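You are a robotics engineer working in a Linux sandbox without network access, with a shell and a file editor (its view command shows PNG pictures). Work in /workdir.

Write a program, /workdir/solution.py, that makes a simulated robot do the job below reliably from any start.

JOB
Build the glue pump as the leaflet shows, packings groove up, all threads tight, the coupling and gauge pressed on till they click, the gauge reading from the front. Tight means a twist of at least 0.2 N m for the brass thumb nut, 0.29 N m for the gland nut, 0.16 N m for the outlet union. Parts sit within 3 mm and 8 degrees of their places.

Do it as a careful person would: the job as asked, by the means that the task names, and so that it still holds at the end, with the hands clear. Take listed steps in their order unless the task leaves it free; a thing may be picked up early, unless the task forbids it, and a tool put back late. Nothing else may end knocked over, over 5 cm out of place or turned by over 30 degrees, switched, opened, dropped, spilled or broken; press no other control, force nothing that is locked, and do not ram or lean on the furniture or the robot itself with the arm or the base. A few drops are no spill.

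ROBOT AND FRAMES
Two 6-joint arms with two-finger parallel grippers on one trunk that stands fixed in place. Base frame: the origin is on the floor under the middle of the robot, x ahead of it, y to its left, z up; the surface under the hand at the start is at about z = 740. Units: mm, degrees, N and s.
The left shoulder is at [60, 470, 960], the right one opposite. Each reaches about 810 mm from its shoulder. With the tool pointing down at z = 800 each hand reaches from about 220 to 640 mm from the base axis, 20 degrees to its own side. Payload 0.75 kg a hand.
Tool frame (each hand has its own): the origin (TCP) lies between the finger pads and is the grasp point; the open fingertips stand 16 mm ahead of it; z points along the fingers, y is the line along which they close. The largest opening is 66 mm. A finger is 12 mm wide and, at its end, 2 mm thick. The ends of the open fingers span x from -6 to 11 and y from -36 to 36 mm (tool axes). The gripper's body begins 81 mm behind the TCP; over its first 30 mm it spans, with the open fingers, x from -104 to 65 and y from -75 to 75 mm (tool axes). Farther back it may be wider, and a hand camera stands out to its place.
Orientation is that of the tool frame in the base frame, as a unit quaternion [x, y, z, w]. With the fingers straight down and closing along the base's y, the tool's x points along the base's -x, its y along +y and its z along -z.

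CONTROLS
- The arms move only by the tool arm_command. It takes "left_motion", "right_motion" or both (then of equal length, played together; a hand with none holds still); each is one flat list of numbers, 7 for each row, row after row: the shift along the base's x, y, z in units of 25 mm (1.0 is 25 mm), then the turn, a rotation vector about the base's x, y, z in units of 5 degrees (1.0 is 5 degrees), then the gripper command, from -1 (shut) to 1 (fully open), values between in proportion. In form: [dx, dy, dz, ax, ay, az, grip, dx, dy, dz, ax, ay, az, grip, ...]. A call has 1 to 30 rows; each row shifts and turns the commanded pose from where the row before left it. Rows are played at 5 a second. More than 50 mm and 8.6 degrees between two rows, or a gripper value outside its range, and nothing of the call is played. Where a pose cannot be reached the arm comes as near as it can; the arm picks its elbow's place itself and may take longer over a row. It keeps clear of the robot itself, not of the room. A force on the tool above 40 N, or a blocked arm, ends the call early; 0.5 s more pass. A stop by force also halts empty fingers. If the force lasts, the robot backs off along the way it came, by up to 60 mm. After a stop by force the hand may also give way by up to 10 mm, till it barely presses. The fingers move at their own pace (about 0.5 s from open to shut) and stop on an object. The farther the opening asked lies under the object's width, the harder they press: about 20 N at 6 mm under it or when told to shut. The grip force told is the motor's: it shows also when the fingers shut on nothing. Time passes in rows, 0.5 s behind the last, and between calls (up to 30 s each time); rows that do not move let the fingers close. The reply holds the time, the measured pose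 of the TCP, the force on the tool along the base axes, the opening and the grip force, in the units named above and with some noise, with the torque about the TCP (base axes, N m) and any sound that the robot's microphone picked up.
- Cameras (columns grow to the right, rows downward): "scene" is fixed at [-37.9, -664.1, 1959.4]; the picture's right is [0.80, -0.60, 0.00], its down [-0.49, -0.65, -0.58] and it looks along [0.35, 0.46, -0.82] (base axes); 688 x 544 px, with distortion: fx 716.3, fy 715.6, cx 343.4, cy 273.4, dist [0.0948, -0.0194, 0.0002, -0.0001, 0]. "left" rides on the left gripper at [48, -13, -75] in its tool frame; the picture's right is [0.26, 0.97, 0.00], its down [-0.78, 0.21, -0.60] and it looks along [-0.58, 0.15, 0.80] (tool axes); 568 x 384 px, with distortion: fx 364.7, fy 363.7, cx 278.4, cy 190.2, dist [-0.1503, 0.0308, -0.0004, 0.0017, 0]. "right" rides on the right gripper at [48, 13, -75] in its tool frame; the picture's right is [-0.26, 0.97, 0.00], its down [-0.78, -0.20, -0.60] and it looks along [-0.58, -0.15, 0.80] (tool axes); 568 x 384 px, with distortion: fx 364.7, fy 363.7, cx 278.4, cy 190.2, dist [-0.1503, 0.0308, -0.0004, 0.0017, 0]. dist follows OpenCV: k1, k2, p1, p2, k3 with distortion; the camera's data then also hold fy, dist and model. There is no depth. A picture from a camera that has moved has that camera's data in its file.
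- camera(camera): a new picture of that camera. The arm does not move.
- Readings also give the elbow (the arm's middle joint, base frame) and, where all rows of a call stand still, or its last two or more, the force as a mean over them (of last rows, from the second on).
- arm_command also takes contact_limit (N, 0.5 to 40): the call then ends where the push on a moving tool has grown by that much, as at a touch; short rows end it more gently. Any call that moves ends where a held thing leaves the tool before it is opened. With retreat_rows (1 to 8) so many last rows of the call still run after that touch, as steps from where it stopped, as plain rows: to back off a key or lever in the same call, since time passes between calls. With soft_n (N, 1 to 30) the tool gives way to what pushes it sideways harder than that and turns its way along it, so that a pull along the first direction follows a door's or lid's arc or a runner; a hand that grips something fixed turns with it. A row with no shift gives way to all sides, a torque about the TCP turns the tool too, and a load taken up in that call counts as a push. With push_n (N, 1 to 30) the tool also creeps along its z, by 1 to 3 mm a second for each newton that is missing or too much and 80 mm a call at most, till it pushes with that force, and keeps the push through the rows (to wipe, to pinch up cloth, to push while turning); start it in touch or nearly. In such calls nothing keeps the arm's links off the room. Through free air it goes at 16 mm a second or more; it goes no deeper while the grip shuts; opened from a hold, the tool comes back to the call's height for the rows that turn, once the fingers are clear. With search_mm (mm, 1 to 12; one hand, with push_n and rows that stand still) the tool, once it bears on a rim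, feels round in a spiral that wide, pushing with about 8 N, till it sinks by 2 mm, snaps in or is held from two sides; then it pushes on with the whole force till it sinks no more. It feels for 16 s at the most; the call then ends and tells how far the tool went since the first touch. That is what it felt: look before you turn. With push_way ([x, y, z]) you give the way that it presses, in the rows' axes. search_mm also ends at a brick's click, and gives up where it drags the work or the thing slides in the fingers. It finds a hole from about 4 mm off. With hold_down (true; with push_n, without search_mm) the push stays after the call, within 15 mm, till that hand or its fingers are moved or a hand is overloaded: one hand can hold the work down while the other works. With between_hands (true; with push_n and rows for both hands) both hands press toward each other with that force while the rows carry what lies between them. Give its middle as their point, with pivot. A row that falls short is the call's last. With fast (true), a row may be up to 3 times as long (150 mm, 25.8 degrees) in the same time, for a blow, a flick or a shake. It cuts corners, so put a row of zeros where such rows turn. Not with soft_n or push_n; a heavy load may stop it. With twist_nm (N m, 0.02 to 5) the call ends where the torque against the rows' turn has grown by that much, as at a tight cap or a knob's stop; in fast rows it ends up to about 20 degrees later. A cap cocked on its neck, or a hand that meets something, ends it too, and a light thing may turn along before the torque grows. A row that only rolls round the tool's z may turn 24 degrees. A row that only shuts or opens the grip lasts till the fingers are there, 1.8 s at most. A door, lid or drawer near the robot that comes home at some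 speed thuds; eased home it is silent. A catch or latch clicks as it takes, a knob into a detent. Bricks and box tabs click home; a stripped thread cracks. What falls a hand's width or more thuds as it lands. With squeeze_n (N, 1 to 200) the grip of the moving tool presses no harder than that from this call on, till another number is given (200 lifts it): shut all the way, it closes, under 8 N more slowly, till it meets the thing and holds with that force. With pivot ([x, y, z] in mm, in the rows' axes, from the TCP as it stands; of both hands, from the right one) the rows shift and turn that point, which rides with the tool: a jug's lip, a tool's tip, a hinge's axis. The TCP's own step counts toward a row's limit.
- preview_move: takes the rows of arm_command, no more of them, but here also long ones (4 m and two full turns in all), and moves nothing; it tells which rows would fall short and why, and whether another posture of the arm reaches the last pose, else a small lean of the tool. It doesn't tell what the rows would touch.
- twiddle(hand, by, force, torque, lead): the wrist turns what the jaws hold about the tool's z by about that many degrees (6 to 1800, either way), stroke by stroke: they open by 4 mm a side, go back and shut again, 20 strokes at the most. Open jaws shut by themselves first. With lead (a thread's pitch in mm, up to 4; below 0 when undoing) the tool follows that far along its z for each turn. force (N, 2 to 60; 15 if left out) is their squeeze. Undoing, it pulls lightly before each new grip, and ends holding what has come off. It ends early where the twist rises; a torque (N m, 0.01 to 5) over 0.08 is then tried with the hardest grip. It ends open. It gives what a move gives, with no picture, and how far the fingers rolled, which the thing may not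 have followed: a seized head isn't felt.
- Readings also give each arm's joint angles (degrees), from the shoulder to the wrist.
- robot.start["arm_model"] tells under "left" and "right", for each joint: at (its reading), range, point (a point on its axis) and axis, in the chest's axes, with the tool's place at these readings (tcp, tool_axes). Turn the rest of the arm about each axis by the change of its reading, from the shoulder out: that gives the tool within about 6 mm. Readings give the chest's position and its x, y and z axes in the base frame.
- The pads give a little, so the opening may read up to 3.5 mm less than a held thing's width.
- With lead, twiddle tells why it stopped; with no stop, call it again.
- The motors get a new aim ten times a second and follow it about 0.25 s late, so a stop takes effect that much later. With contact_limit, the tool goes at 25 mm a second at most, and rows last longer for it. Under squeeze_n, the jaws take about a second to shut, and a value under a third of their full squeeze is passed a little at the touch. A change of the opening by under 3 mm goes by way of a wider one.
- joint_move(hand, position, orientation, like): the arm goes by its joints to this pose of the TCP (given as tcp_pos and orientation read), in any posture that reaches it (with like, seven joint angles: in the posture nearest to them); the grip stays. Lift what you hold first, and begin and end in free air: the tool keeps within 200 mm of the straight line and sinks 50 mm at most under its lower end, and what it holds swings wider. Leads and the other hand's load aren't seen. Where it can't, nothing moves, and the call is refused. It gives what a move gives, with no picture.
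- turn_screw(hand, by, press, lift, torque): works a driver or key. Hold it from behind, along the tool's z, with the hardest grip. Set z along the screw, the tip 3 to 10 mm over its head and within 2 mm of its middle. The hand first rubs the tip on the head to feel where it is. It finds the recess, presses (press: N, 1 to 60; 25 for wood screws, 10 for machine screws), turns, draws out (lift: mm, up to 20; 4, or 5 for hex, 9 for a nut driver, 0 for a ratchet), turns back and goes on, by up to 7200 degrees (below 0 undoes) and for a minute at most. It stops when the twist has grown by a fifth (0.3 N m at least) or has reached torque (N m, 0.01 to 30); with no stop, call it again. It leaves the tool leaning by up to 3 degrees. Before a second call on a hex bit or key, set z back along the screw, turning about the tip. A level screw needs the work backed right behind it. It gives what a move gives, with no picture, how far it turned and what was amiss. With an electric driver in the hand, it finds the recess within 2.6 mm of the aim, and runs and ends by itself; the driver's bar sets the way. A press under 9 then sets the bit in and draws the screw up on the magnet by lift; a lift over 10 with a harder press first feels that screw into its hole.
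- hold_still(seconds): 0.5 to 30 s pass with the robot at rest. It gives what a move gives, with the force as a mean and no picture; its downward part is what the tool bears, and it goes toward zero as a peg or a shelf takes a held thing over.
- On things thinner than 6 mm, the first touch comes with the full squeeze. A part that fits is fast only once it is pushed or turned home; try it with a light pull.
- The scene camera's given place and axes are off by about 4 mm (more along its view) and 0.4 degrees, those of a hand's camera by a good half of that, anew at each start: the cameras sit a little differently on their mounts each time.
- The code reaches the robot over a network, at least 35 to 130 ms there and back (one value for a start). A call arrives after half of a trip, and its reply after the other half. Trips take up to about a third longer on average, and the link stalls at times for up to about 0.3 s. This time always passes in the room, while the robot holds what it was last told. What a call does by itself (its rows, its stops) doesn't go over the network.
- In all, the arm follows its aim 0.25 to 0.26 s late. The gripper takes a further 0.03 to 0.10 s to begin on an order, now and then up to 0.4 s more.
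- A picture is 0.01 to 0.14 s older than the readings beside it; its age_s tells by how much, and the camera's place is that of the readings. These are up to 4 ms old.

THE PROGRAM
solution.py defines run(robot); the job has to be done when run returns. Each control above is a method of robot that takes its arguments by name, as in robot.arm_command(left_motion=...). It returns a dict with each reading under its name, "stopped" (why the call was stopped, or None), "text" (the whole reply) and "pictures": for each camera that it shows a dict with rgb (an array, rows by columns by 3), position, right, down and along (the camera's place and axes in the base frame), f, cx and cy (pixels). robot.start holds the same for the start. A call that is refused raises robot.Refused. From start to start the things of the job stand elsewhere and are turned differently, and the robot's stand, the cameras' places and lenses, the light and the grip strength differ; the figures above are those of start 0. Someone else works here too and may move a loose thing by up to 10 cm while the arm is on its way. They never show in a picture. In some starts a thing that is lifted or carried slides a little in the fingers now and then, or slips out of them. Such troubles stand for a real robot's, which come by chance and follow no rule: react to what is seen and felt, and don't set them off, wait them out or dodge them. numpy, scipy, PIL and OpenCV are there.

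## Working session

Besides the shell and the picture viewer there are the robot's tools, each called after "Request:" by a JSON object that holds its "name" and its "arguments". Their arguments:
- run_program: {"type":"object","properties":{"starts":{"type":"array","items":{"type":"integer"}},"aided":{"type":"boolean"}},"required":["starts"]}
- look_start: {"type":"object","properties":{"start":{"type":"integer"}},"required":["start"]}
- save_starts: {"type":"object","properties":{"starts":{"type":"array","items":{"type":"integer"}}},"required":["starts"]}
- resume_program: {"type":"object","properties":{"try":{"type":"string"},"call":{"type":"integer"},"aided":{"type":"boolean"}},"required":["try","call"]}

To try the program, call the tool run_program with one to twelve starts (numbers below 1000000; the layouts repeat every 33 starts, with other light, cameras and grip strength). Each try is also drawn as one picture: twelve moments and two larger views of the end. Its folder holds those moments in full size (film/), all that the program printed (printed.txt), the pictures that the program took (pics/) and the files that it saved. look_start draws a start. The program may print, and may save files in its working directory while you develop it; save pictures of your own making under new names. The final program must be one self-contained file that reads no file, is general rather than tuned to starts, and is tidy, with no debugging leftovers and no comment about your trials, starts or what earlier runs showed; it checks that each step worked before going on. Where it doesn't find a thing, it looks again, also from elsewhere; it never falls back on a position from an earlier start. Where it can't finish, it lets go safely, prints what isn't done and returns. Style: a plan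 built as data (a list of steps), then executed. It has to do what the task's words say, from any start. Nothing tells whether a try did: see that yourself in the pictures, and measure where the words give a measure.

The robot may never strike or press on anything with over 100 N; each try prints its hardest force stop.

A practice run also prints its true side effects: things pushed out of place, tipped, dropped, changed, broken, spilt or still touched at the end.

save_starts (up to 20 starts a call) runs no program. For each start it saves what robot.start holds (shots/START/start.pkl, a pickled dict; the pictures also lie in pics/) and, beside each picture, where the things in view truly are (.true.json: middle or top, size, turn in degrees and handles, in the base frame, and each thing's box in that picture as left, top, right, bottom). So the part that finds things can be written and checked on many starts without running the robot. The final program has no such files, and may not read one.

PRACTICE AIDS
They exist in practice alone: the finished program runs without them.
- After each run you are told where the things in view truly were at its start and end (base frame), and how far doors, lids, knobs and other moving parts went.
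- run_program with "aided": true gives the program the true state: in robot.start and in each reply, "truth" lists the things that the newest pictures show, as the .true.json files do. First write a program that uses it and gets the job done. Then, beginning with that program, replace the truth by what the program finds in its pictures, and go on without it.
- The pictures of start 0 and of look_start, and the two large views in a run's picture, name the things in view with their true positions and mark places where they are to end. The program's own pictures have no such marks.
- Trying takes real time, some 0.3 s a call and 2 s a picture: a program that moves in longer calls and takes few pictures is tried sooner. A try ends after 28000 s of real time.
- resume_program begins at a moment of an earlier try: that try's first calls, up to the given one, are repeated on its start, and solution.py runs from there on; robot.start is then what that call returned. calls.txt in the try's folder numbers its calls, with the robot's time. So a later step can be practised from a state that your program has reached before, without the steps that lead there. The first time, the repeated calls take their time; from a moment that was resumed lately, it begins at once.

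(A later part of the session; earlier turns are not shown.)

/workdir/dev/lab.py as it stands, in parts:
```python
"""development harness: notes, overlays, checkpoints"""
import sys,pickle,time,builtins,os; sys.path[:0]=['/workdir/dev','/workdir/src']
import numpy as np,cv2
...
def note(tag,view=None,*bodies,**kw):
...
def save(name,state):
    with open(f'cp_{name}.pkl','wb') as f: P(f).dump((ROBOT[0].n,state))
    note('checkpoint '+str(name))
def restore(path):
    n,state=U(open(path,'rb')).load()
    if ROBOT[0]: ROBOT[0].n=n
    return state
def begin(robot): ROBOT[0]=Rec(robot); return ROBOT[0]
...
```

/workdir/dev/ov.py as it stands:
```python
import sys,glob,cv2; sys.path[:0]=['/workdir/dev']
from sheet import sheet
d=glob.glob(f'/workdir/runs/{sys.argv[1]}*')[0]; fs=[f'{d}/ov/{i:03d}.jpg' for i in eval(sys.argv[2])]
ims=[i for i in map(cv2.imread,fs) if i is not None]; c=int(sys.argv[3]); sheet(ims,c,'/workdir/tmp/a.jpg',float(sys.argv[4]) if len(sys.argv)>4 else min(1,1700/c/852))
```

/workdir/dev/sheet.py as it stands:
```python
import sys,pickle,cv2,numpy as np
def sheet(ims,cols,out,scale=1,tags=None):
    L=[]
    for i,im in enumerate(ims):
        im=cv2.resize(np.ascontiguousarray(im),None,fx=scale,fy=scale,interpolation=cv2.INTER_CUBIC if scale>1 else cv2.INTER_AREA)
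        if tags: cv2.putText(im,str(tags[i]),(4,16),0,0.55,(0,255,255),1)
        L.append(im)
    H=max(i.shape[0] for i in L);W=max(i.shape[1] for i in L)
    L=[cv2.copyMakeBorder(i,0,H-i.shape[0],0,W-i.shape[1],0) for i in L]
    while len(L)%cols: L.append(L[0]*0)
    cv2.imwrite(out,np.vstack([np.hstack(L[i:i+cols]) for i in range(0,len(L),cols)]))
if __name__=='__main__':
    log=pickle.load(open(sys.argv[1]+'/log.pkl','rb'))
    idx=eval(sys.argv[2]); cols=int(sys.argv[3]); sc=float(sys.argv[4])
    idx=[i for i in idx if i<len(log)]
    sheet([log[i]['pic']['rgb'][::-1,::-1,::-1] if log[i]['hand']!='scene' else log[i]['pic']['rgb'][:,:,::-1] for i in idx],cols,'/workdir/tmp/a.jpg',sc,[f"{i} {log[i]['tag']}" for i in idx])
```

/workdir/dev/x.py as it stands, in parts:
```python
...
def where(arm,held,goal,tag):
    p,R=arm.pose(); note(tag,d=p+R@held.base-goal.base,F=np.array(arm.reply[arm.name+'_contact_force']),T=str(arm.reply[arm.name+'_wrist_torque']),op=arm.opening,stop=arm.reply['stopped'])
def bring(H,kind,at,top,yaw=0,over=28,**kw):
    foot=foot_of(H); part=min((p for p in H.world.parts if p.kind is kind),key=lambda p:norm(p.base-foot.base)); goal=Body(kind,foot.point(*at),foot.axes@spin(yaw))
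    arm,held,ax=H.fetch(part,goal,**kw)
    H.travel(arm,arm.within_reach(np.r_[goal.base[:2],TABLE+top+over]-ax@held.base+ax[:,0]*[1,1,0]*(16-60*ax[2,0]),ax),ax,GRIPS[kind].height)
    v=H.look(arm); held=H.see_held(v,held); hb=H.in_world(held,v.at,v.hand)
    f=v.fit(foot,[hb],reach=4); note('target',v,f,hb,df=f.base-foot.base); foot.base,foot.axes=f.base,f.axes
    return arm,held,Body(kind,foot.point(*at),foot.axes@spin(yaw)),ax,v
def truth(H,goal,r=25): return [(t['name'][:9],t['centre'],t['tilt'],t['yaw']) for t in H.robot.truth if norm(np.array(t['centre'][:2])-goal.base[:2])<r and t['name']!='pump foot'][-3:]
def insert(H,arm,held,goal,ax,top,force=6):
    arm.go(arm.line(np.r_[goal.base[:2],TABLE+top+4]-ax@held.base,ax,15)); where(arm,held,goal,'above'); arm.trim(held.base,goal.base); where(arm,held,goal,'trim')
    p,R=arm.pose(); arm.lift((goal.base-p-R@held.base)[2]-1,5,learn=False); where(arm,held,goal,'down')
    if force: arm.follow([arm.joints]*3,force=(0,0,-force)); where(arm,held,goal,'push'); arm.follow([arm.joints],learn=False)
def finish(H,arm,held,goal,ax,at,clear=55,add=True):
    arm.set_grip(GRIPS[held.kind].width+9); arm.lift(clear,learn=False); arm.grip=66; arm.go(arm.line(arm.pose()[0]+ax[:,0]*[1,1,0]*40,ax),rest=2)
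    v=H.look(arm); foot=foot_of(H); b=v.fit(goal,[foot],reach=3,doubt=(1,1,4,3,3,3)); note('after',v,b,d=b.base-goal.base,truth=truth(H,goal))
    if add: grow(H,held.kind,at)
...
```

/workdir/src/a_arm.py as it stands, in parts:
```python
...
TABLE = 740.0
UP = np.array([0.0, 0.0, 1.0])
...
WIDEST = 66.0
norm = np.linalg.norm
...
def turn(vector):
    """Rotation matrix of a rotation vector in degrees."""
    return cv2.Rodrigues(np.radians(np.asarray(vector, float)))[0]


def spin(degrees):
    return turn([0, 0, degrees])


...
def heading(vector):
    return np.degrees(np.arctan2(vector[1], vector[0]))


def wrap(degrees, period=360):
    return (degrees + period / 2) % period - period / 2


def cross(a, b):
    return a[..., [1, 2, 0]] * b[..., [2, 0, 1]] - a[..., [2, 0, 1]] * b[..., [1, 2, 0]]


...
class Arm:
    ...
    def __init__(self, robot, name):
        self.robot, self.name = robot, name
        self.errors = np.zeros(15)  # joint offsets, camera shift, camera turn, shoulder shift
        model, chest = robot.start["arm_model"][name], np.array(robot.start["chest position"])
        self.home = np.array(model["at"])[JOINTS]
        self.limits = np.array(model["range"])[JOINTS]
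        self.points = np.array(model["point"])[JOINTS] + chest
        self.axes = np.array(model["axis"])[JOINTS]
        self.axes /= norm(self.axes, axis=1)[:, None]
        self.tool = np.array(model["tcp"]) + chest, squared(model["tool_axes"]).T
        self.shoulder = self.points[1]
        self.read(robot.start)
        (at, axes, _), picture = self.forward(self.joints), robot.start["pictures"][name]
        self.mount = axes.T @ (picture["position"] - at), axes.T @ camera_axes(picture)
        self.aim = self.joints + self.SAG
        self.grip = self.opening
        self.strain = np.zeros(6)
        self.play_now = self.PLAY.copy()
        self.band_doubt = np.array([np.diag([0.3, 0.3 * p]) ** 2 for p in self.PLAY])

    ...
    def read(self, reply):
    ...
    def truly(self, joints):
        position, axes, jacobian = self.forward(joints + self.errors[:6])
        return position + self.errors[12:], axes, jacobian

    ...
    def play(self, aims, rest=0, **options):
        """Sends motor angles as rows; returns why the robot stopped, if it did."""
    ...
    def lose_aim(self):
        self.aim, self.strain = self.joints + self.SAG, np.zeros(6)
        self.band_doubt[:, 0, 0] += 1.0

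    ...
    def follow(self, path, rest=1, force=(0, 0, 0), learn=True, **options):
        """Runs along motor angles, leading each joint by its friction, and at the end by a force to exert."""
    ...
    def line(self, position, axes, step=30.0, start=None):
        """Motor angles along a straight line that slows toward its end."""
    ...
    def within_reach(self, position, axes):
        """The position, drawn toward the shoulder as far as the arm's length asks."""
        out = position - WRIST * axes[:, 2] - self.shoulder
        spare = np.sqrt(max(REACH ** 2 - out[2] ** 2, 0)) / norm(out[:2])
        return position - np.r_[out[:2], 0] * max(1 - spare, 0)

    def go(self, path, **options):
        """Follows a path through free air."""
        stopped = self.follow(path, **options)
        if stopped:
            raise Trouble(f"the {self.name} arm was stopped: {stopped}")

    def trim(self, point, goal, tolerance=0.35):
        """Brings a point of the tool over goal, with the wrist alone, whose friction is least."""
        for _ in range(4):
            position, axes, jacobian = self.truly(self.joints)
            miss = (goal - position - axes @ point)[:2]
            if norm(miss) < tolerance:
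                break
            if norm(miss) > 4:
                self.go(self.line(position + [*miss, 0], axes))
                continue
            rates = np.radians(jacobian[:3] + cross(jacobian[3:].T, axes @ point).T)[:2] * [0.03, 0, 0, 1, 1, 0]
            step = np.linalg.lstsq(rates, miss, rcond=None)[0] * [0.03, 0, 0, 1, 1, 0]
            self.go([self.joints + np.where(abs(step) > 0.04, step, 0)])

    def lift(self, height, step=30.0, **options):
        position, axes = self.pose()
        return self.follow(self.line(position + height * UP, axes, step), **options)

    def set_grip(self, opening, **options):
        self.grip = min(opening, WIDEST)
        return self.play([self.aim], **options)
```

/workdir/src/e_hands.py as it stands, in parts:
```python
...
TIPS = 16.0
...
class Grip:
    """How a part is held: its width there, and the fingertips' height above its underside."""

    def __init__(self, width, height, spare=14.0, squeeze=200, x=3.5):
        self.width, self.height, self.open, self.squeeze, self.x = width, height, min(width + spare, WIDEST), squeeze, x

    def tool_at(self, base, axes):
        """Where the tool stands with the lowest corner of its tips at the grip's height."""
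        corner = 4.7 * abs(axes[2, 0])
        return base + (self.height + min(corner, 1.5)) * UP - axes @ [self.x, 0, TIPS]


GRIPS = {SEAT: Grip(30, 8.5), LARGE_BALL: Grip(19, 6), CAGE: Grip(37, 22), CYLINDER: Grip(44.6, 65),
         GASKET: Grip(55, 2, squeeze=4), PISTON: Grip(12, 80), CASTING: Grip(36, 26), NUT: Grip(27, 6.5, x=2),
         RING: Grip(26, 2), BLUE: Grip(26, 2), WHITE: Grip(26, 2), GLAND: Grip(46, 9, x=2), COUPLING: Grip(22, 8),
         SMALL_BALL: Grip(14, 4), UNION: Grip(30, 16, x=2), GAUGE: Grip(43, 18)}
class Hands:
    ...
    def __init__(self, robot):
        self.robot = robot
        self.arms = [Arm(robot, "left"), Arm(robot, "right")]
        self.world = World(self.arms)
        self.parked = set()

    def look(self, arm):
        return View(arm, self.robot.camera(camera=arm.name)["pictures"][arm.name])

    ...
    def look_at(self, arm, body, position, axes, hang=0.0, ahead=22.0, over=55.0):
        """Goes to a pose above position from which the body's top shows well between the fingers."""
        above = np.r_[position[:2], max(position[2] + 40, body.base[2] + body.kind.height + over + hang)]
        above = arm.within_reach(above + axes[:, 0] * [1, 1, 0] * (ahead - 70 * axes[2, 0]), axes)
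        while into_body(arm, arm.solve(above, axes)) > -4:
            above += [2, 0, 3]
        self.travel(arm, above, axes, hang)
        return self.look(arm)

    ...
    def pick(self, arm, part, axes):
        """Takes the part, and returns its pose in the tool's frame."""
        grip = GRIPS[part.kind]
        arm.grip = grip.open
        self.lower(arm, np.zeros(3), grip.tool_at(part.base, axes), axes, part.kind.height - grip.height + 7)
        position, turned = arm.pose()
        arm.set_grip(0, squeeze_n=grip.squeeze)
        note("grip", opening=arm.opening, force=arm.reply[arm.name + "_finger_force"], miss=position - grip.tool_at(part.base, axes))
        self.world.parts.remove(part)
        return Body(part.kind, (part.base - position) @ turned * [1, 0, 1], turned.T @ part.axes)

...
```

View /workdir/runs/019_start19/film.png

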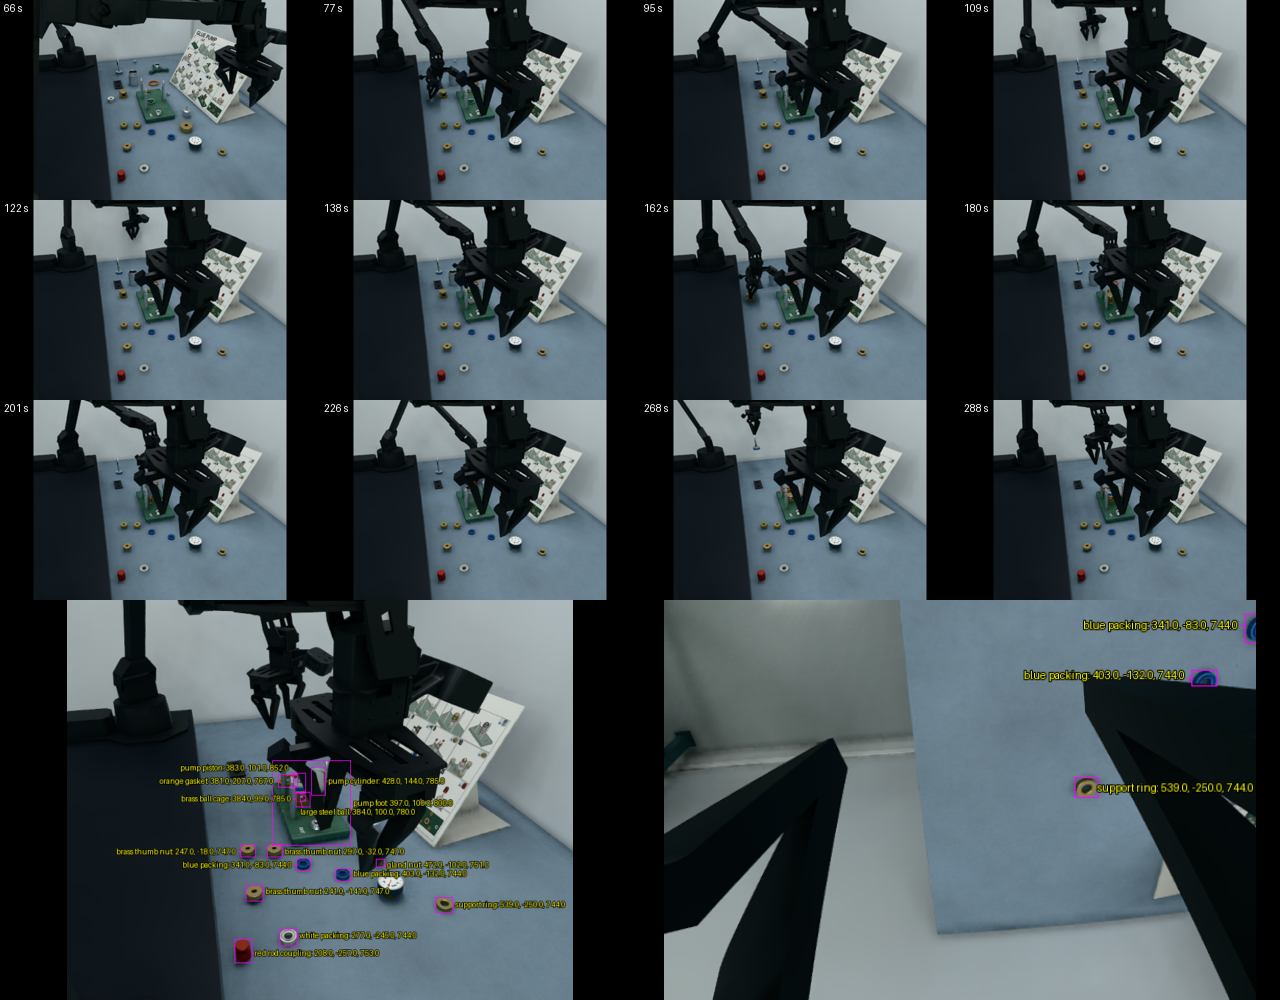

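View /workdir/tmp/a.jpg

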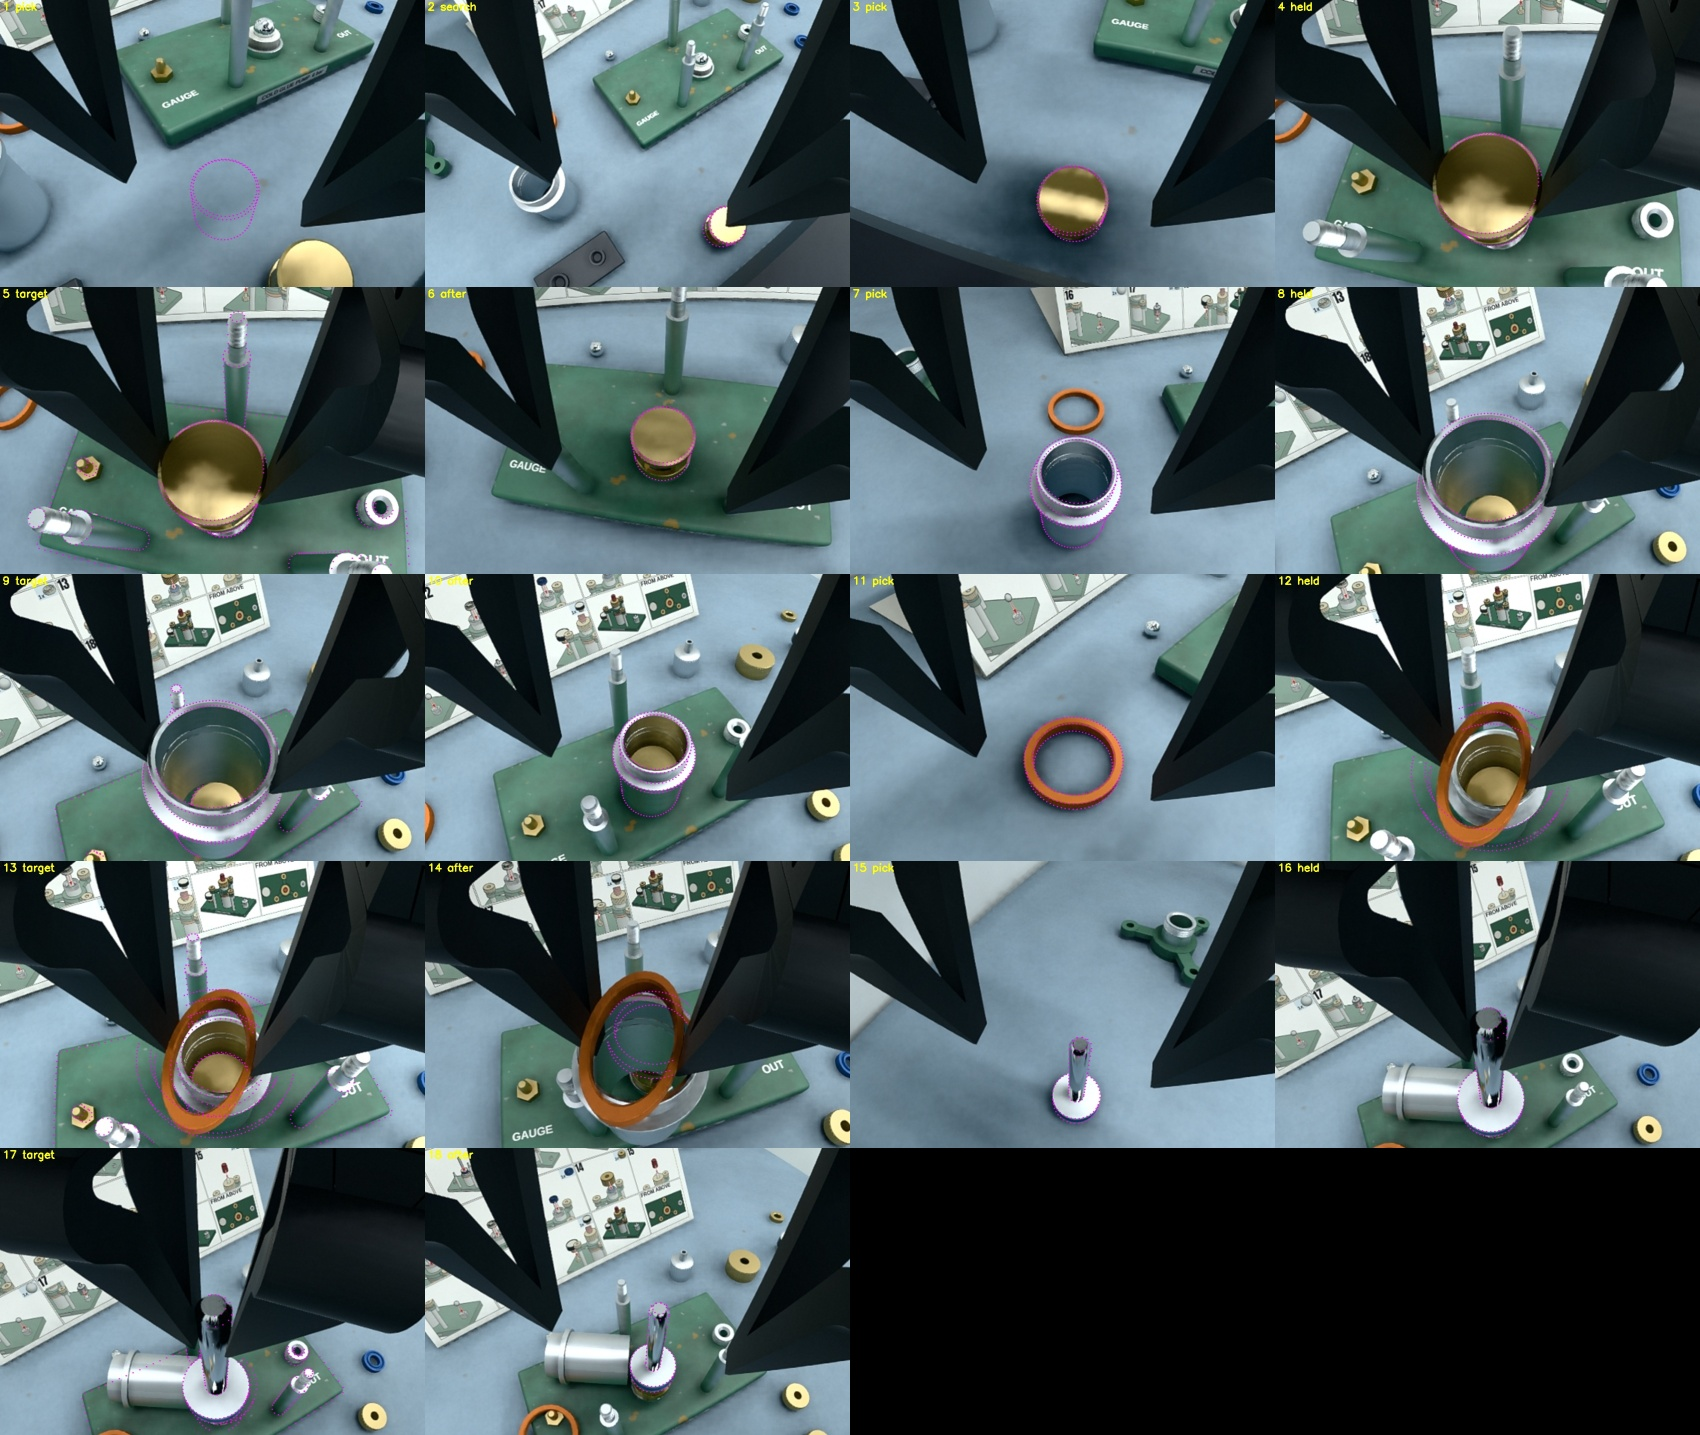

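```bash
cd /workdir && awk '$1>=135 && $1<=143 || $1>=159 && $1<=164 || $1>=184 && $1<=190' runs/019_start19/follow.txt | sed 's/ q=.*//' ; grep -n "^13[5-9] \|^14[0-3] " runs/019_start19/replies.txt | cut -c1-300
```

```text
136 l n3 want=-0.00,4.24,-2.86,-0.64,-1.49,0.36 daim=-0.00,4.32,-3.70,-0.55,-1.49,0.56 got=-0.08,4.25,-2.71,-0.33,-1.48,0.40 lead=-0.09,0.80,-0.95,-0.25,-0.22,0.09 play=0.18,1.25,0.48,0.12,0.22,0.10
137 l n1 want=0.00,0.00,0.00,-0.16,-0.23,0.00 daim=0.00,0.00,0.00,-0.04,-0.37,0.00 got=0.02,0.07,-0.07,-0.19,-0.91,-0.00 lead=-0.11,0.74,-0.88,-0.10,0.32,0.09 play=0.18,1.25,0.48,0.12,0.12,0.10
138 l n1 want=0.00,0.00,0.00,0.00,0.74,0.00 daim=0.00,0.00,0.00,0.00,0.43,0.00 got=-0.04,-0.02,0.06,-0.02,0.38,-0.10 lead=-0.06,0.76,-0.94,-0.08,0.37,0.19 play=0.18,1.25,0.48,0.12,0.21,0.10
139 l n1 want=0.00,0.00,0.00,0.10,0.29,0.00 daim=0.00,0.00,0.00,0.28,0.08,0.00 got=-0.02,0.02,-0.01,0.03,0.03,-0.00 lead=-0.04,0.74,-0.93,0.17,0.42,0.19 play=0.18,1.25,0.48,0.14,0.26,0.10
140 l n1 want=0.00,0.00,0.00,0.10,0.27,0.00 daim=0.00,0.00,0.00,0.05,0.06,0.00 got=0.00,0.02,0.02,0.00,0.00,-0.00 lead=-0.05,0.72,-0.95,0.22,0.48,0.19 play=0.18,1.25,0.48,0.15,0.29,0.10
141 l n10 want=-0.00,3.42,3.10,0.01,-6.53,-0.02 daim=-0.00,3.52,4.13,0.01,-7.30,-0.02 got=-0.02,2.85,4.11,-0.01,-7.01,0.30 lead=-0.02,1.39,-0.92,0.23,0.19,-0.13 play=0.18,1.25,0.48,0.15,0.29,0.10
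142 l n3 want=0.00,0.00,0.00,0.00,0.00,0.00 daim=0.00,1.29,0.61,0.01,0.05,-0.00 got=-0.03,0.08,0.19,0.19,-0.60,0.10 lead=0.01,2.60,-0.50,0.05,0.84,-0.23 play=0.18,1.25,0.48,0.15,0.29,0.10
143 l n1 want=0.00,0.00,0.00,0.00,0.00,0.00 daim=0.00,-1.29,-0.61,-0.01,-0.05,0.00 got=0.04,0.03,-0.19,-0.09,0.69,-0.10 lead=-0.02,1.28,-0.92,0.13,0.09,-0.13 play=0.18,1.25,0.48,0.15,0.29,0.10
159 l n3 want=-0.81,4.35,-2.93,0.09,-1.89,-0.90 daim=-0.76,4.56,-3.94,-0.02,-1.78,-0.80 got=-0.69,4.41,-2.93,-0.10,-1.93,-0.70 lead=-0.25,0.85,-0.87,0.51,-0.24,-0.42 play=0.19,1.31,0.47,0.38,0.26,0.32
160 l n1 want=0.00,0.00,0.00,-0.12,0.00,0.00 daim=0.00,0.00,0.00,-1.24,0.00,0.00 got=-0.07,0.03,-0.09,-0.69,-0.07,-0.30 lead=-0.18,0.81,-0.77,-0.04,-0.17,-0.12 play=0.19,1.31,0.47,0.17,0.26,0.32
161 l n1 want=0.00,0.00,0.00,0.75,0.20,0.00 daim=0.00,0.00,0.00,0.97,0.62,0.00 got=-0.12,0.02,-0.03,0.79,0.17,-0.40 lead=-0.06,0.79,-0.74,0.14,0.28,0.28 play=0.19,1.31,0.47,0.17,0.27,0.32
162 l n1 want=0.00,0.00,0.00,0.26,0.08,0.00 daim=0.00,0.00,0.00,0.24,0.04,0.00 got=0.00,0.00,0.02,0.00,0.01,0.30 lead=-0.06,0.79,-0.76,0.38,0.31,-0.02 play=0.19,1.31,0.47,0.19,0.27,0.32
163 l n1 want=0.00,0.00,0.00,0.25,0.00,0.00 daim=0.00,0.00,0.00,0.02,0.00,0.00 got=-0.01,0.02,-0.04,-0.00,0.04,0.00 lead=-0.05,0.77,-0.72,0.41,0.28,-0.02 play=0.19,1.31,0.47,0.22,0.27,0.32
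164 l n5 want=0.00,1.58,1.13,-0.00,-2.72,0.00 daim=0.00,1.70,1.92,-0.00,-3.27,0.00 got=-0.03,0.56,1.12,0.29,-2.44,-0.10 lead=-0.02,1.91,0.08,0.11,-0.55,0.09 play=0.19,1.31,0.47,0.22,0.27,0.32
184 l n3 want=-0.26,3.67,-1.80,0.09,-2.21,-0.24 daim=-0.51,6.36,-2.77,0.07,-2.30,-0.39 got=-0.14,3.55,-1.47,0.02,-2.55,-0.10 lead=-0.23,1.05,-1.16,0.17,-0.00,-0.20 play=0.23,1.44,0.61,0.14,0.17,0.19
185 l n1 want=0.00,0.00,0.00,-0.13,0.00,0.00 daim=0.00,0.00,0.00,-0.40,0.00,0.00 got=-0.13,0.14,-0.25,-0.01,0.03,-0.20 lead=-0.10,0.91,-0.91,-0.22,-0.03,0.00 play=0.23,1.44,0.61,0.17,0.17,0.19
186 l n1 want=0.00,0.00,0.00,0.10,0.21,0.00 daim=0.00,0.00,0.00,0.48,0.40,0.00 got=-0.04,0.01,-0.02,0.09,0.17,0.00 lead=-0.07,0.90,-0.89,0.18,0.20,0.00 play=0.23,1.44,0.61,0.17,0.18,0.19
187 l n1 want=0.00,0.00,0.00,0.08,0.06,0.00 daim=0.00,0.00,0.00,0.05,0.04,0.00 got=-0.01,0.02,-0.03,-0.00,0.02,0.00 lead=-0.06,0.88,-0.86,0.23,0.21,0.00 play=0.23,1.44,0.61,0.18,0.19,0.19
188 l n1 want=0.00,0.00,0.00,0.09,0.07,0.00 daim=0.00,0.00,0.00,0.02,0.04,0.00 got=-0.00,0.03,-0.05,-0.00,0.02,0.00 lead=-0.06,0.85,-0.81,0.26,0.23,0.00 play=0.23,1.44,0.61,0.19,0.19,0.19
189 l n9 want=-0.00,2.09,4.28,0.00,-6.37,-0.00 daim=-0.00,2.23,5.29,0.00,-6.79,-0.00 got=-0.03,1.67,4.71,0.33,-6.52,-0.00 lead=-0.02,1.42,-0.23,-0.07,-0.04,0.00 play=0.23,1.44,0.61,0.19,0.19,0.19
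190 l n3 want=0.00,0.00,0.00,0.00,0.00,0.00 daim=0.00,1.29,0.65,0.00,0.05,0.00 got=-0.02,-0.01,0.32,0.09,-0.41,-0.10 lead=-0.00,2.71,0.10,-0.16,0.43,0.10 play=0.23,1.44,0.61,0.19,0.19,0.19
41:135 camera {'camera': 'left'} t=None 
42:136 arm_command {} t=199.1 left joints allow a turn about the tool's z of: [180.0, -170.0]
43:137 arm_command {} t=200.1 left joints allow a turn about the tool's z of: [180.0, -170.0]
44:138 arm_command {} t=201.1 left joints allow a turn about the tool's z of: [180.0, -170.0]
45:139 arm_command {} t=202.1 left joints allow a turn about the tool's z of: [180.0, -170.0]
46:140 arm_command {} t=203.1 left joints allow a turn about the tool's z of: [180.0, -170.0]
47:141 arm_command {} t=205.9 left joints allow a turn about the tool's z of: [180.0, -170.0]
48:142 arm_command {} t=207.3 left joints allow a turn about the tool's z of: [180.0, -170.0]
49:143 arm_command {} t=208.4 left joints allow a turn about the tool's z of: [180.0, -170.0]
```

```bash
cd /workdir && python3 - <<'EOF'
import re
p='src/e_hands.py'; s=open(p).read()
s=s.replace('''    def __init__(self, width, height, spare=14.0, squeeze=200, x=3.5):
        self.width, self.height, self.open, self.squeeze, self.x = width, height, min(width + spare, WIDEST), squeeze, x
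''','''    def __init__(self, width, height, spare=14.0, squeeze=200, x=3.5, y=0.0):
        self.width, self.height, self.open, self.squeeze = width, height, min(width + spare, WIDEST), squeeze
        self.x, self.y = x, y
''')
s=s.replace("axes @ [self.x, 0, TIPS]","axes @ [self.x, self.y, TIPS]")
s=s.replace("GASKET: Grip(55, 2, squeeze=4)","GASKET: Grip(4.8, 3.5, squeeze=6, x=4.4, y=25)")
s=s.replace("(part.base - position) @ turned * [1, 0, 1], turned.T","(part.base - position) @ turned * [1, 0, 1] + [0, grip.y, 0], turned.T")
s=s.replace("above = arm.within_reach(above + axes[:, 0]","above = arm.within_reach(above + axes[:, 1] * GRIPS[body.kind].y + axes[:, 0]")
open(p,'w').write(s)
p='src/a_arm.py'; s=open(p).read()
old=s[s.index("    def trim(self"):s.index("    def lift(self")]
new='''    def trim(self, point, goal, tolerance=0.35):
        """Brings a point of the tool over goal, with the wrist alone, whose friction is least."""
        for _ in range(6):
            position, axes, jacobian = self.truly(self.joints)
            miss = (goal - position - axes @ point)[:2]
            if norm(miss) < tolerance:
                break
            if norm(miss) > 4:
                self.go(self.line(position + [*miss, 0], axes))
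                continue
            rates = np.radians(jacobian[:3] + cross(jacobian[3:].T, axes @ point).T)[:2] * [0.03, 0, 0, 1, 1, 0]
            step = np.linalg.lstsq(rates, miss, rcond=None)[0] * [0.03, 0, 0, 1, 1, 0]
            way = np.sign(step) * (abs(step) > 0.05)
            loose = np.maximum(self.play_now - way * (self.aim - self.joints - self.SAG), 0)
            self.play(np.linspace(self.aim, self.aim + way * (abs(step) + loose), 4)[1:])
            note("trim", miss=miss, step=np.round(step * 100), lead=np.round(100 * (self.aim - self.joints)))

'''
s=s.replace(old,new); open(p,'w').write(s)
EOF
cat >> dev/x.py <<'EOF'
def gasket(H):
    at=(0,0,81.5); arm,held,goal,ax,v=bring(H,GASKET,at,96)
    out=ax[:,1]; tilted=turn(np.cross(UP,out)*8)@ax; top=np.r_[goal.base[:2],TABLE+96]
    arm.go(arm.line(top+8*UP+3*out-tilted@held.base,tilted,15)); arm.trim(held.base,top+3*out,0.5); where(arm,held,goal,'trim')
    for dz,e,a in((-1.5,3,tilted),(-2.5,-2,tilted),(-3.5,-2,ax)):
        arm.follow(arm.line(top+dz*UP+e*out-a@held.base,a,2.5),learn=False); where(arm,held,goal,'hook'); note('hook',H.look(arm))
    arm.set_grip(12); note('open',H.look(arm))
    finish(H,arm,held,goal,ax,at)
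EOF
cat > solution.py <<'EOF'
import sys; sys.path[:0]=['/workdir/dev','/workdir/src']
from x import *
def run(robot):
    robot=lab.begin(robot); H=lab.restore('/workdir/runs/019_start19/cp_cylinder.pkl')
    gasket(H); lab.save('gasket',H)
    for kind,z,top in((PISTON,61,96),):
        at=(0,0,z); arm,held,goal,ax,v=bring(H,kind,at,top); insert(H,arm,held,goal,ax,top); finish(H,arm,held,goal,ax,at); lab.save(kind.name.replace(' ','_'),H)
EOF
```

```text
(no output)
```

Request:
{"name": "resume_program", "arguments": {"try": "019_start19", "call": 147, "aided": true}}

```text
start 19: the program ran to its end; ended at 287 s after 56 calls; force stops 0; side effects: none; picture: runs/020_start19/film.png
truly, at the start (base frame, mm): pump foot middle [397.0, 100.0, 800.0], turned -91.0 degrees; ceramic valve seat middle [217.0, 198.0, 748.0], turned -48.0 degrees; large steel ball middle [413.0, 657.0, 749.0], turned -103.0 degrees; brass ball cage middle [277.0, 220.0, 757.0], turned 3.0 degrees; pump cylinder middle [348.0, 336.0, 778.0], turned -75.0 degrees; orange gasket middle [452.0, 314.0, 744.0], turned 13.0 degrees; pump piston middle [291.0, 506.0, 790.0], turned 47.0 degrees; top casting middle [507.0, 471.0, 761.0], turned 124.0 degrees; support ring middle [539.0, -250.0, 744.0], turned -77.0 degrees; blue packing middle [403.0, -132.0, 744.0], turned -72.0 degrees; white packing middle [277.0, -245.0, 744.0], turned -116.0 degrees; blue packing middle [341.0, -83.0, 744.0], turned -111.0 degrees; small steel ball middle [490.0, 175.0, 747.0], turned 104.0 degrees; brass thumb nut middle [247.0, -18.0, 747.0], turned -84.0 degrees; brass thumb nut middle [241.0, -141.0, 747.0], turned 16.0 degrees; brass thumb nut middle [297.0, -32.0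, 747.0], turned 164.0 degrees
truly, at the end (base frame, mm): pump foot middle [397.0, 100.0, 800.0], turned -91.0 degrees; pump cylinder middle [384.0, 101.0, 798.0], turned -93.0 degrees; orange gasket middle [384.0, 101.0, 826.0], turned -11.0 degrees; pump piston middle [384.0, 100.0, 852.0], turned -9.0 degrees; support ring middle [539.0, -250.0, 744.0], turned -77.0 degrees; blue packing middle [403.0, -132.0, 744.0], turned -72.0 degrees; white packing middle [277.0, -245.0, 744.0], turned -116.0 degrees; blue packing middle [341.0, -83.0, 744.0], turned -111.0 degrees; small steel ball middle [490.0, 175.0, 747.0], turned 104.0 degrees; brass thumb nut middle [247.0, -18.0, 747.0], turned -84.0 degrees; brass thumb nut middle [241.0, -141.0, 747.0], turned 16.0 degrees; brass thumb nut middle [297.0, -32.0, 747.0], turned 164.0 degrees; gland nut middle [472.0, -102.0, 751.0], turned -66.0 degrees; red rod coupling middle [208.0, -257.0, 753.0], turned -64.0 degrees; outlet union middle [508.0, -18.0, 762.0], turned -104.0 degrees; pressure gauge middle [466.0, -198.0, 755.0], turned 4.0 degrees
```

```bash
cd /workdir; cat runs/020_start19/notes.txt; python3 dev/ov.py 020 "range(1,13)" 4
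```

```text
147 plan  kind=gasket arm=left lean=0 cost=(np.float64(0.8603478191144613), np.int64(312), np.int64(24)) relay=None least=-24.14
150 pick [gasket [447.4 317.5 740.0] s0.71 v1.00] moved=[ 0.5  0.9 -0.0] yaw=-0.00 #1
154 grip  opening=5.10 force=6.10 miss=[ 0.9 -0.4 -0.0]
158 held [gasket [373.9 115.9 863.3] s0.69 v0.50] moved=[-1.3  0.5 -0.1] tilt=[-0.9 -0.5 -0.0] #2
158 target [pump [380.0 103.6 740.0] s0.41 v0.28] [gasket [373.9 115.9 863.3] s0.00 v0.00] df=[-0.6  0.6 -0.0] #3
160 trim  miss=[ 0.4 -1.1] step=[  0.0   0.0   0.0  15.0 -29.0   0.0] lead=[  0.0  63.0 -61.0   8.0 -45.0 -11.0]
161 trim  miss=[-0.9  0.6] step=[ 0.0  0.0  0.0  6.0 27.0  0.0] lead=[ -0.0  61.0 -58.0  17.0  57.0 -11.0]
162 trim  miss=[-1.0  0.8] step=[ 0.0  0.0  0.0  4.0 33.0  0.0] lead=[  1.0  63.0 -64.0  -3.0  35.0 -11.0]
163 trim  miss=[ 1.1 -0.5] step=[ -0.0   0.0   0.0 -12.0 -30.0   0.0] lead=[ -3.0  57.0 -60.0  15.0  -6.0 -11.0]
164 trim  miss=[-1.1  0.2] step=[ 0.0  0.0  0.0 18.0 25.0  0.0] lead=[ -3.0  56.0 -59.0  32.0  54.0 -11.0]
165 trim  miss=[-1.1  0.4] step=[ 0.0  0.0  0.0 16.0 27.0  0.0] lead=[ -3.0  57.0 -60.0  27.0  19.0  -1.0]
165 trim  d=[ 1.7  2.0 20.9] F=[-10.3  10.6   0.6] T=[-0.17, -0.29, 0.03] op=4.90 stop=None
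166 hook  d=[ 2.8  1.7 11.7] F=[ 2.1 -2.2  6.1] T=[0.19, 0.28, -0.02] op=4.90 stop=None
167 hook   #4
168 hook  d=[ 0.0  0.6 10.8] F=[ 16.7 -16.7  -3.7] T=[0.18, 0.32, 0.01] op=4.90 stop=None
169 hook   #5
170 hook  d=[ 0.2  0.1 11.4] F=[ 14.7 -16.5  -3.5] T=[0.19, 0.29, 0.01] op=4.90 stop=None
171 hook   #6
173 open   #7
177 after [gasket [379.7 104.3 822.1] s0.59 v0.67] d=[-0.3  0.7  0.6] truth=[('brass bal', [383.0, 101.0, 785.0], 0, 0.0), ('pump cyli', [384.0, 101.0, 798.0], 0, -93.0), ('orange ga', [384.0, 101.0, 826.0], 0, -11.0)] #8
177 checkpoint gasket  
177 plan  kind=piston arm=left lean=0 cost=(np.float64(0.23943847620453676), np.int64(12), np.int64(48)) relay=None least=-24.76
180 pick [piston [285.0 507.4 740.0] s0.68 v1.00] moved=[ 0.4  0.2 -0.0] yaw=0.00 #9
182 trim  miss=[-1.8 -1.1] step=[ 0.0  0.0  0.0 29.0 57.0  0.0] lead=[-20.0  32.0 -69.0  40.0  17.0 -17.0]
185 grip  opening=11.20 force=20.90 miss=[-0.7 -0.2  0.2]
189 held [piston [369.2 112.1 864.4] s0.76 v0.81] moved=[-1.6  0.4 -0.2] tilt=[ 0.3 -1.2  0.1] #10
189 target [pump [379.9 103.4 740.0] s0.48 v0.42] [piston [369.2 112.1 864.4] s0.00 v0.00] df=[-0.1 -0.2 -0.0] #11
190 above  d=[ 0.6 -2.0 38.2] F=[-10.8  11.5  -2.0] T=[0.2, 0.32, 0.01] op=11.20 stop=None
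191 trim  miss=[-0.6  2.0] step=[ -0.0   0.0   0.0 -18.0  36.0   0.0] lead=[-14.0  82.0 -95.0 -10.0  -2.0   2.0]
192 trim  miss=[ 0.0 -0.6] step=[ 0.0  0.0  0.0  8.0 -9.0  0.0] lead=[-11.0  75.0 -88.0   9.0 -19.0  12.0]
193 trim  miss=[-0.7  0.5] step=[ 0.0  0.0  0.0  4.0 17.0  0.0] lead=[-11.0  74.0 -88.0   9.0  48.0  12.0]
194 trim  miss=[-0.7  0.5] step=[ 0.0  0.0  0.0  4.0 16.0  0.0] lead=[-11.0  73.0 -90.0   9.0  64.0  12.0]
195 trim  miss=[-0.7  0.4] step=[ 0.0  0.0  0.0  5.0 14.0  0.0] lead=[ -5.0  71.0 -90.0  -3.0  74.0  12.0]
196 trim  miss=[-0.4  0.2] step=[0.0 0.0 0.0 4.0 9.0 0.0] lead=[ -6.0  71.0 -89.0  -3.0  33.0  12.0]
196 trim  d=[-1.3  1.6 37.9] F=[-6.5  6.6 -1.8] T=[-0.19, -0.27, 0.01] op=11.20 stop=None
197 down  d=[-1.4  2.0  0.8] F=[ 6.5 -6.1 12.8] T=[0.31, 0.29, 0.01] op=11.20 stop=None
198 push  d=[-2.4  2.8 -2.0] F=[ 5.4 -7.3 18.8] T=[0.34, 0.13, 0.02] op=11.20 stop=None
203 after [piston [379.7 102.9 800.4] s0.62 v0.61] d=[-0.1 -0.4 -0.6] truth=[('pump cyli', [384.0, 101.0, 798.0], 0, -93.0), ('orange ga', [384.0, 101.0, 826.0], 0, -11.0), ('pump pist', [384.0, 100.0, 852.0], 0, -9.0)] #12
203 checkpoint piston  
```

View /workdir/tmp/a.jpg

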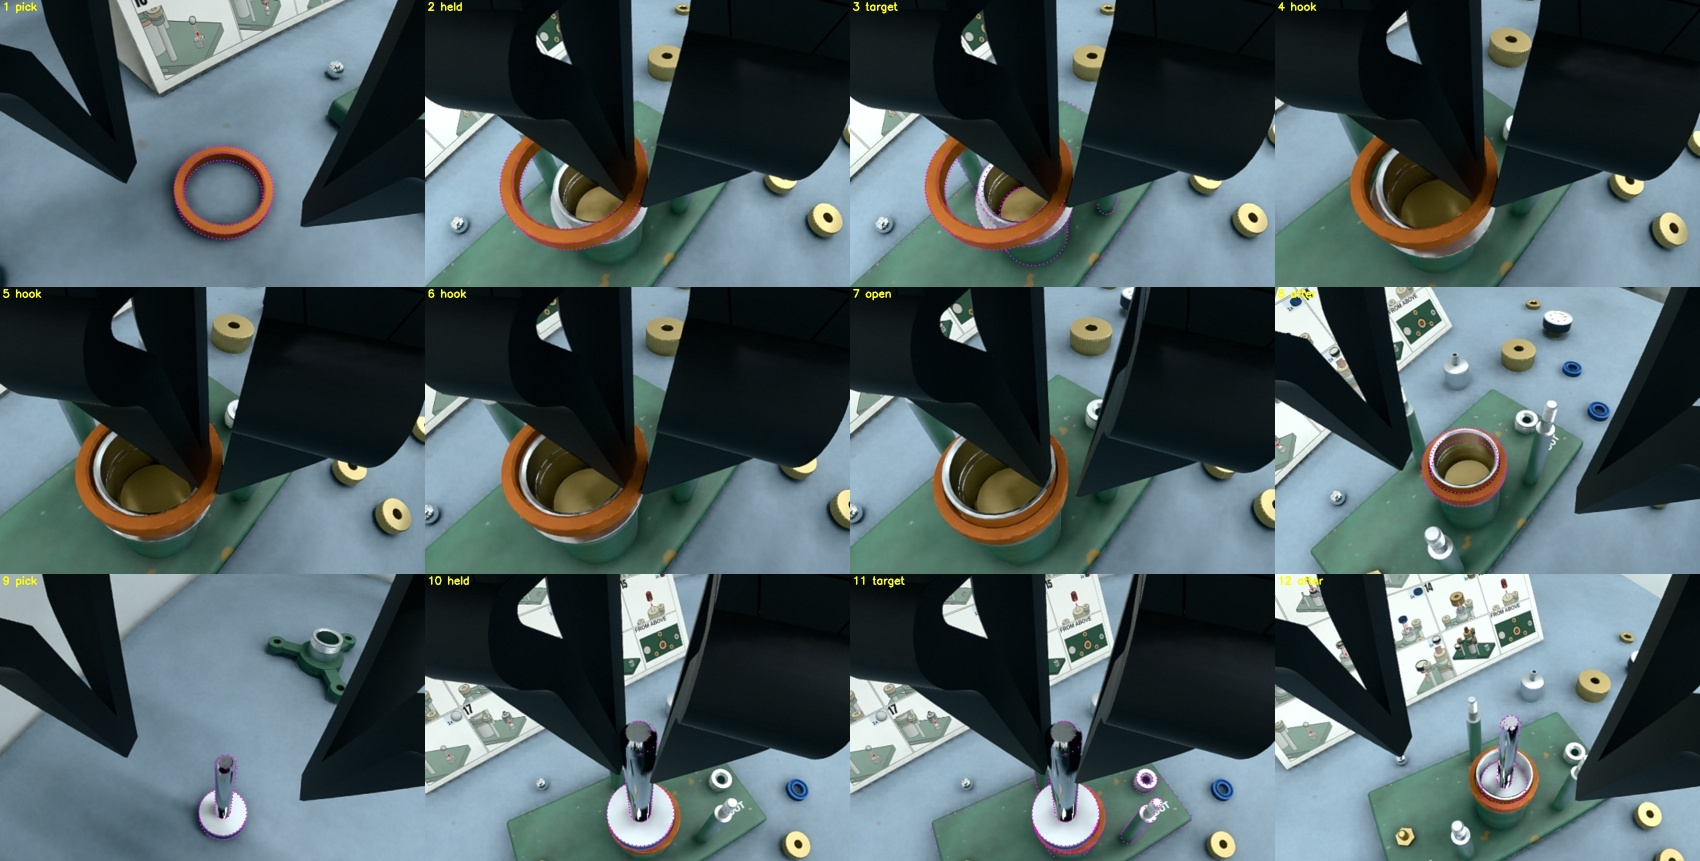

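```bash
cd /workdir && python3 - <<'EOF'
p='src/a_arm.py'; s=open(p).read()
old=s[s.index("    def trim(self"):s.index("    def lift(self")]
new='''    def trim(self, point, goal, tolerance=0.4):
        """Brings a point of the tool over goal with the wrist alone, each try with a run-up against sticking."""
        wrist = np.array([0, 0, 0, 1, 1, 0])
        for _ in range(5):
            position, axes, jacobian = self.truly(self.joints)
            miss = (goal - position - axes @ point)[:2]
            if norm(miss) < tolerance:
                break
            if norm(miss) > 4:
                self.go(self.line(position + [*miss, 0], axes))
                continue
            rates = np.radians(jacobian[:3] + cross(jacobian[3:].T, axes @ point).T)[:2] * wrist
            step = np.linalg.lstsq(rates, miss, rcond=None)[0]
            way, target = -1.0 * (abs(step) > 0.6 * tolerance / 4), self.joints + step
            aim = np.where(way, target - self.wrist_lead, self.aim)
            self.play([aim - way * share for share in (1.7, 1.7, 0.9, 0.3, 0)])
            self.wrist_lead += way * np.clip(target - self.joints, -0.4, 0.4)
            note("trim", miss=miss, step=np.round(step * 100)[3:5], lead=np.round(100 * (self.aim - self.joints))[3:5])

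'''
s=s.replace(old,new).replace("        self.play_now = self.PLAY.copy()\n","        self.play_now, self.wrist_lead = self.PLAY.copy(), self.PLAY.copy()\n"); open(p,'w').write(s)
EOF
cat >> dev/x.py <<'EOF'
def tw(H,arm,held,goal,**kw):
    arm.read(H.robot.twiddle(hand=arm.name,**kw)); arm.lose_aim(); arm.grip=arm.opening; where(arm,held,goal,'twiddle'); note('tw',H.look(arm),roll=arm.joints[5],truth=truth(H,goal,12))
EOF
cat > solution.py <<'EOF'
import sys; sys.path[:0]=['/workdir/dev','/workdir/src']
from x import *
def run(robot):
    robot=lab.begin(robot); H=lab.restore('/workdir/runs/020_start19/cp_piston.pkl')
    for a in H.arms: a.wrist_lead=a.PLAY.copy()
    at=(0,0,91); arm,held,goal,ax,v=bring(H,CASTING,at,162,over=12)
    ax=spin(wrap(heading(goal.axes[:,0])-heading((ax@held.axes)[:,0]),120))@ax
    arm.go(arm.line(np.r_[goal.base[:2],TABLE+166]-ax@held.base,ax,15)); arm.trim(held.base,goal.base); where(arm,held,goal,'rod')
    insert(H,arm,held,goal,ax,115); finish(H,arm,held,goal,ax,at); lab.save('casting',H)
    at=(*CORNERS[0][:2],108.3); arm,held,goal,ax,v=bring(H,NUT,at,121,over=45)
    arm.go(arm.line(np.r_[goal.base[:2],TABLE+125]-ax@held.base,ax,15)); arm.trim(held.base,goal.base); where(arm,held,goal,'trim')
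    arm.lift(-7,3,learn=False); where(arm,held,goal,'down')
    arm.follow([arm.joints]*3,force=(0,0,-5)); where(arm,held,goal,'push'); note('on',H.look(arm),roll=arm.joints[5],truth=truth(H,goal,12))
    lab.save('nut_on',(H,arm,held,goal,ax))
    for by in(90,270,720): tw(H,arm,held,goal,by=by,lead=1.25,torque=0.3)
EOF
```

```text
(no output)
```

Request:
{"name": "resume_program", "arguments": {"try": "020_start19", "call": 203, "aided": true}}

```text
start 19: the program ran to its end; ended at 421 s after 61 calls; force stops 0; side effects: gp nut2 is still touched; picture: runs/021_start19/film.png
truly, at the start (base frame, mm): pump foot middle [397.0, 100.0, 800.0], turned -91.0 degrees; ceramic valve seat middle [217.0, 198.0, 748.0], turned -48.0 degrees; large steel ball middle [413.0, 657.0, 749.0], turned -103.0 degrees; brass ball cage middle [277.0, 220.0, 757.0], turned 3.0 degrees; pump cylinder middle [348.0, 336.0, 778.0], turned -75.0 degrees; orange gasket middle [452.0, 314.0, 744.0], turned 13.0 degrees; pump piston middle [291.0, 506.0, 790.0], turned 47.0 degrees; top casting middle [507.0, 471.0, 761.0], turned 124.0 degrees; support ring middle [539.0, -250.0, 744.0], turned -77.0 degrees; blue packing middle [403.0, -132.0, 744.0], turned -72.0 degrees; white packing middle [277.0, -245.0, 744.0], turned -116.0 degrees; blue packing middle [341.0, -83.0, 744.0], turned -111.0 degrees; small steel ball middle [490.0, 175.0, 747.0], turned 104.0 degrees; brass thumb nut middle [247.0, -18.0, 747.0], turned -84.0 degrees; brass thumb nut middle [241.0, -141.0, 747.0], turned 16.0 degrees; brass thumb nut middle [297.0, -32.0, 747.0], turned 164.0 degrees
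truly, at the end (base frame, mm): pump foot middle [397.0, 100.0, 800.0], turned -91.0 degrees; pump cylinder middle [384.0, 101.0, 798.0], turned -93.0 degrees; orange gasket middle [385.0, 101.0, 826.0], turned -11.0 degrees; top casting middle [378.0, 113.0, 851.0], turned 28.0 degrees; support ring middle [539.0, -250.0, 744.0], turned -77.0 degrees; blue packing middle [403.0, -132.0, 744.0], turned -72.0 degrees; white packing middle [277.0, -245.0, 744.0], turned -116.0 degrees; blue packing middle [341.0, -83.0, 744.0], turned -111.0 degrees; small steel ball middle [490.0, 175.0, 747.0], turned 104.0 degrees; brass thumb nut middle [247.0, -18.0, 747.0], turned -84.0 degrees; brass thumb nut middle [241.0, -141.0, 747.0], turned 16.0 degrees; brass thumb nut middle [442.0, 99.0, 861.0], turned 21.0 degrees; gland nut middle [472.0, -102.0, 751.0], turned -66.0 degrees; red rod coupling middle [208.0, -257.0, 753.0], turned -64.0 degrees; outlet union middle [508.0, -18.0, 762.0], turned -104.0 degrees; pressure gauge middle [466.0, -198.0, 755.0], turned 4.0 degrees
```

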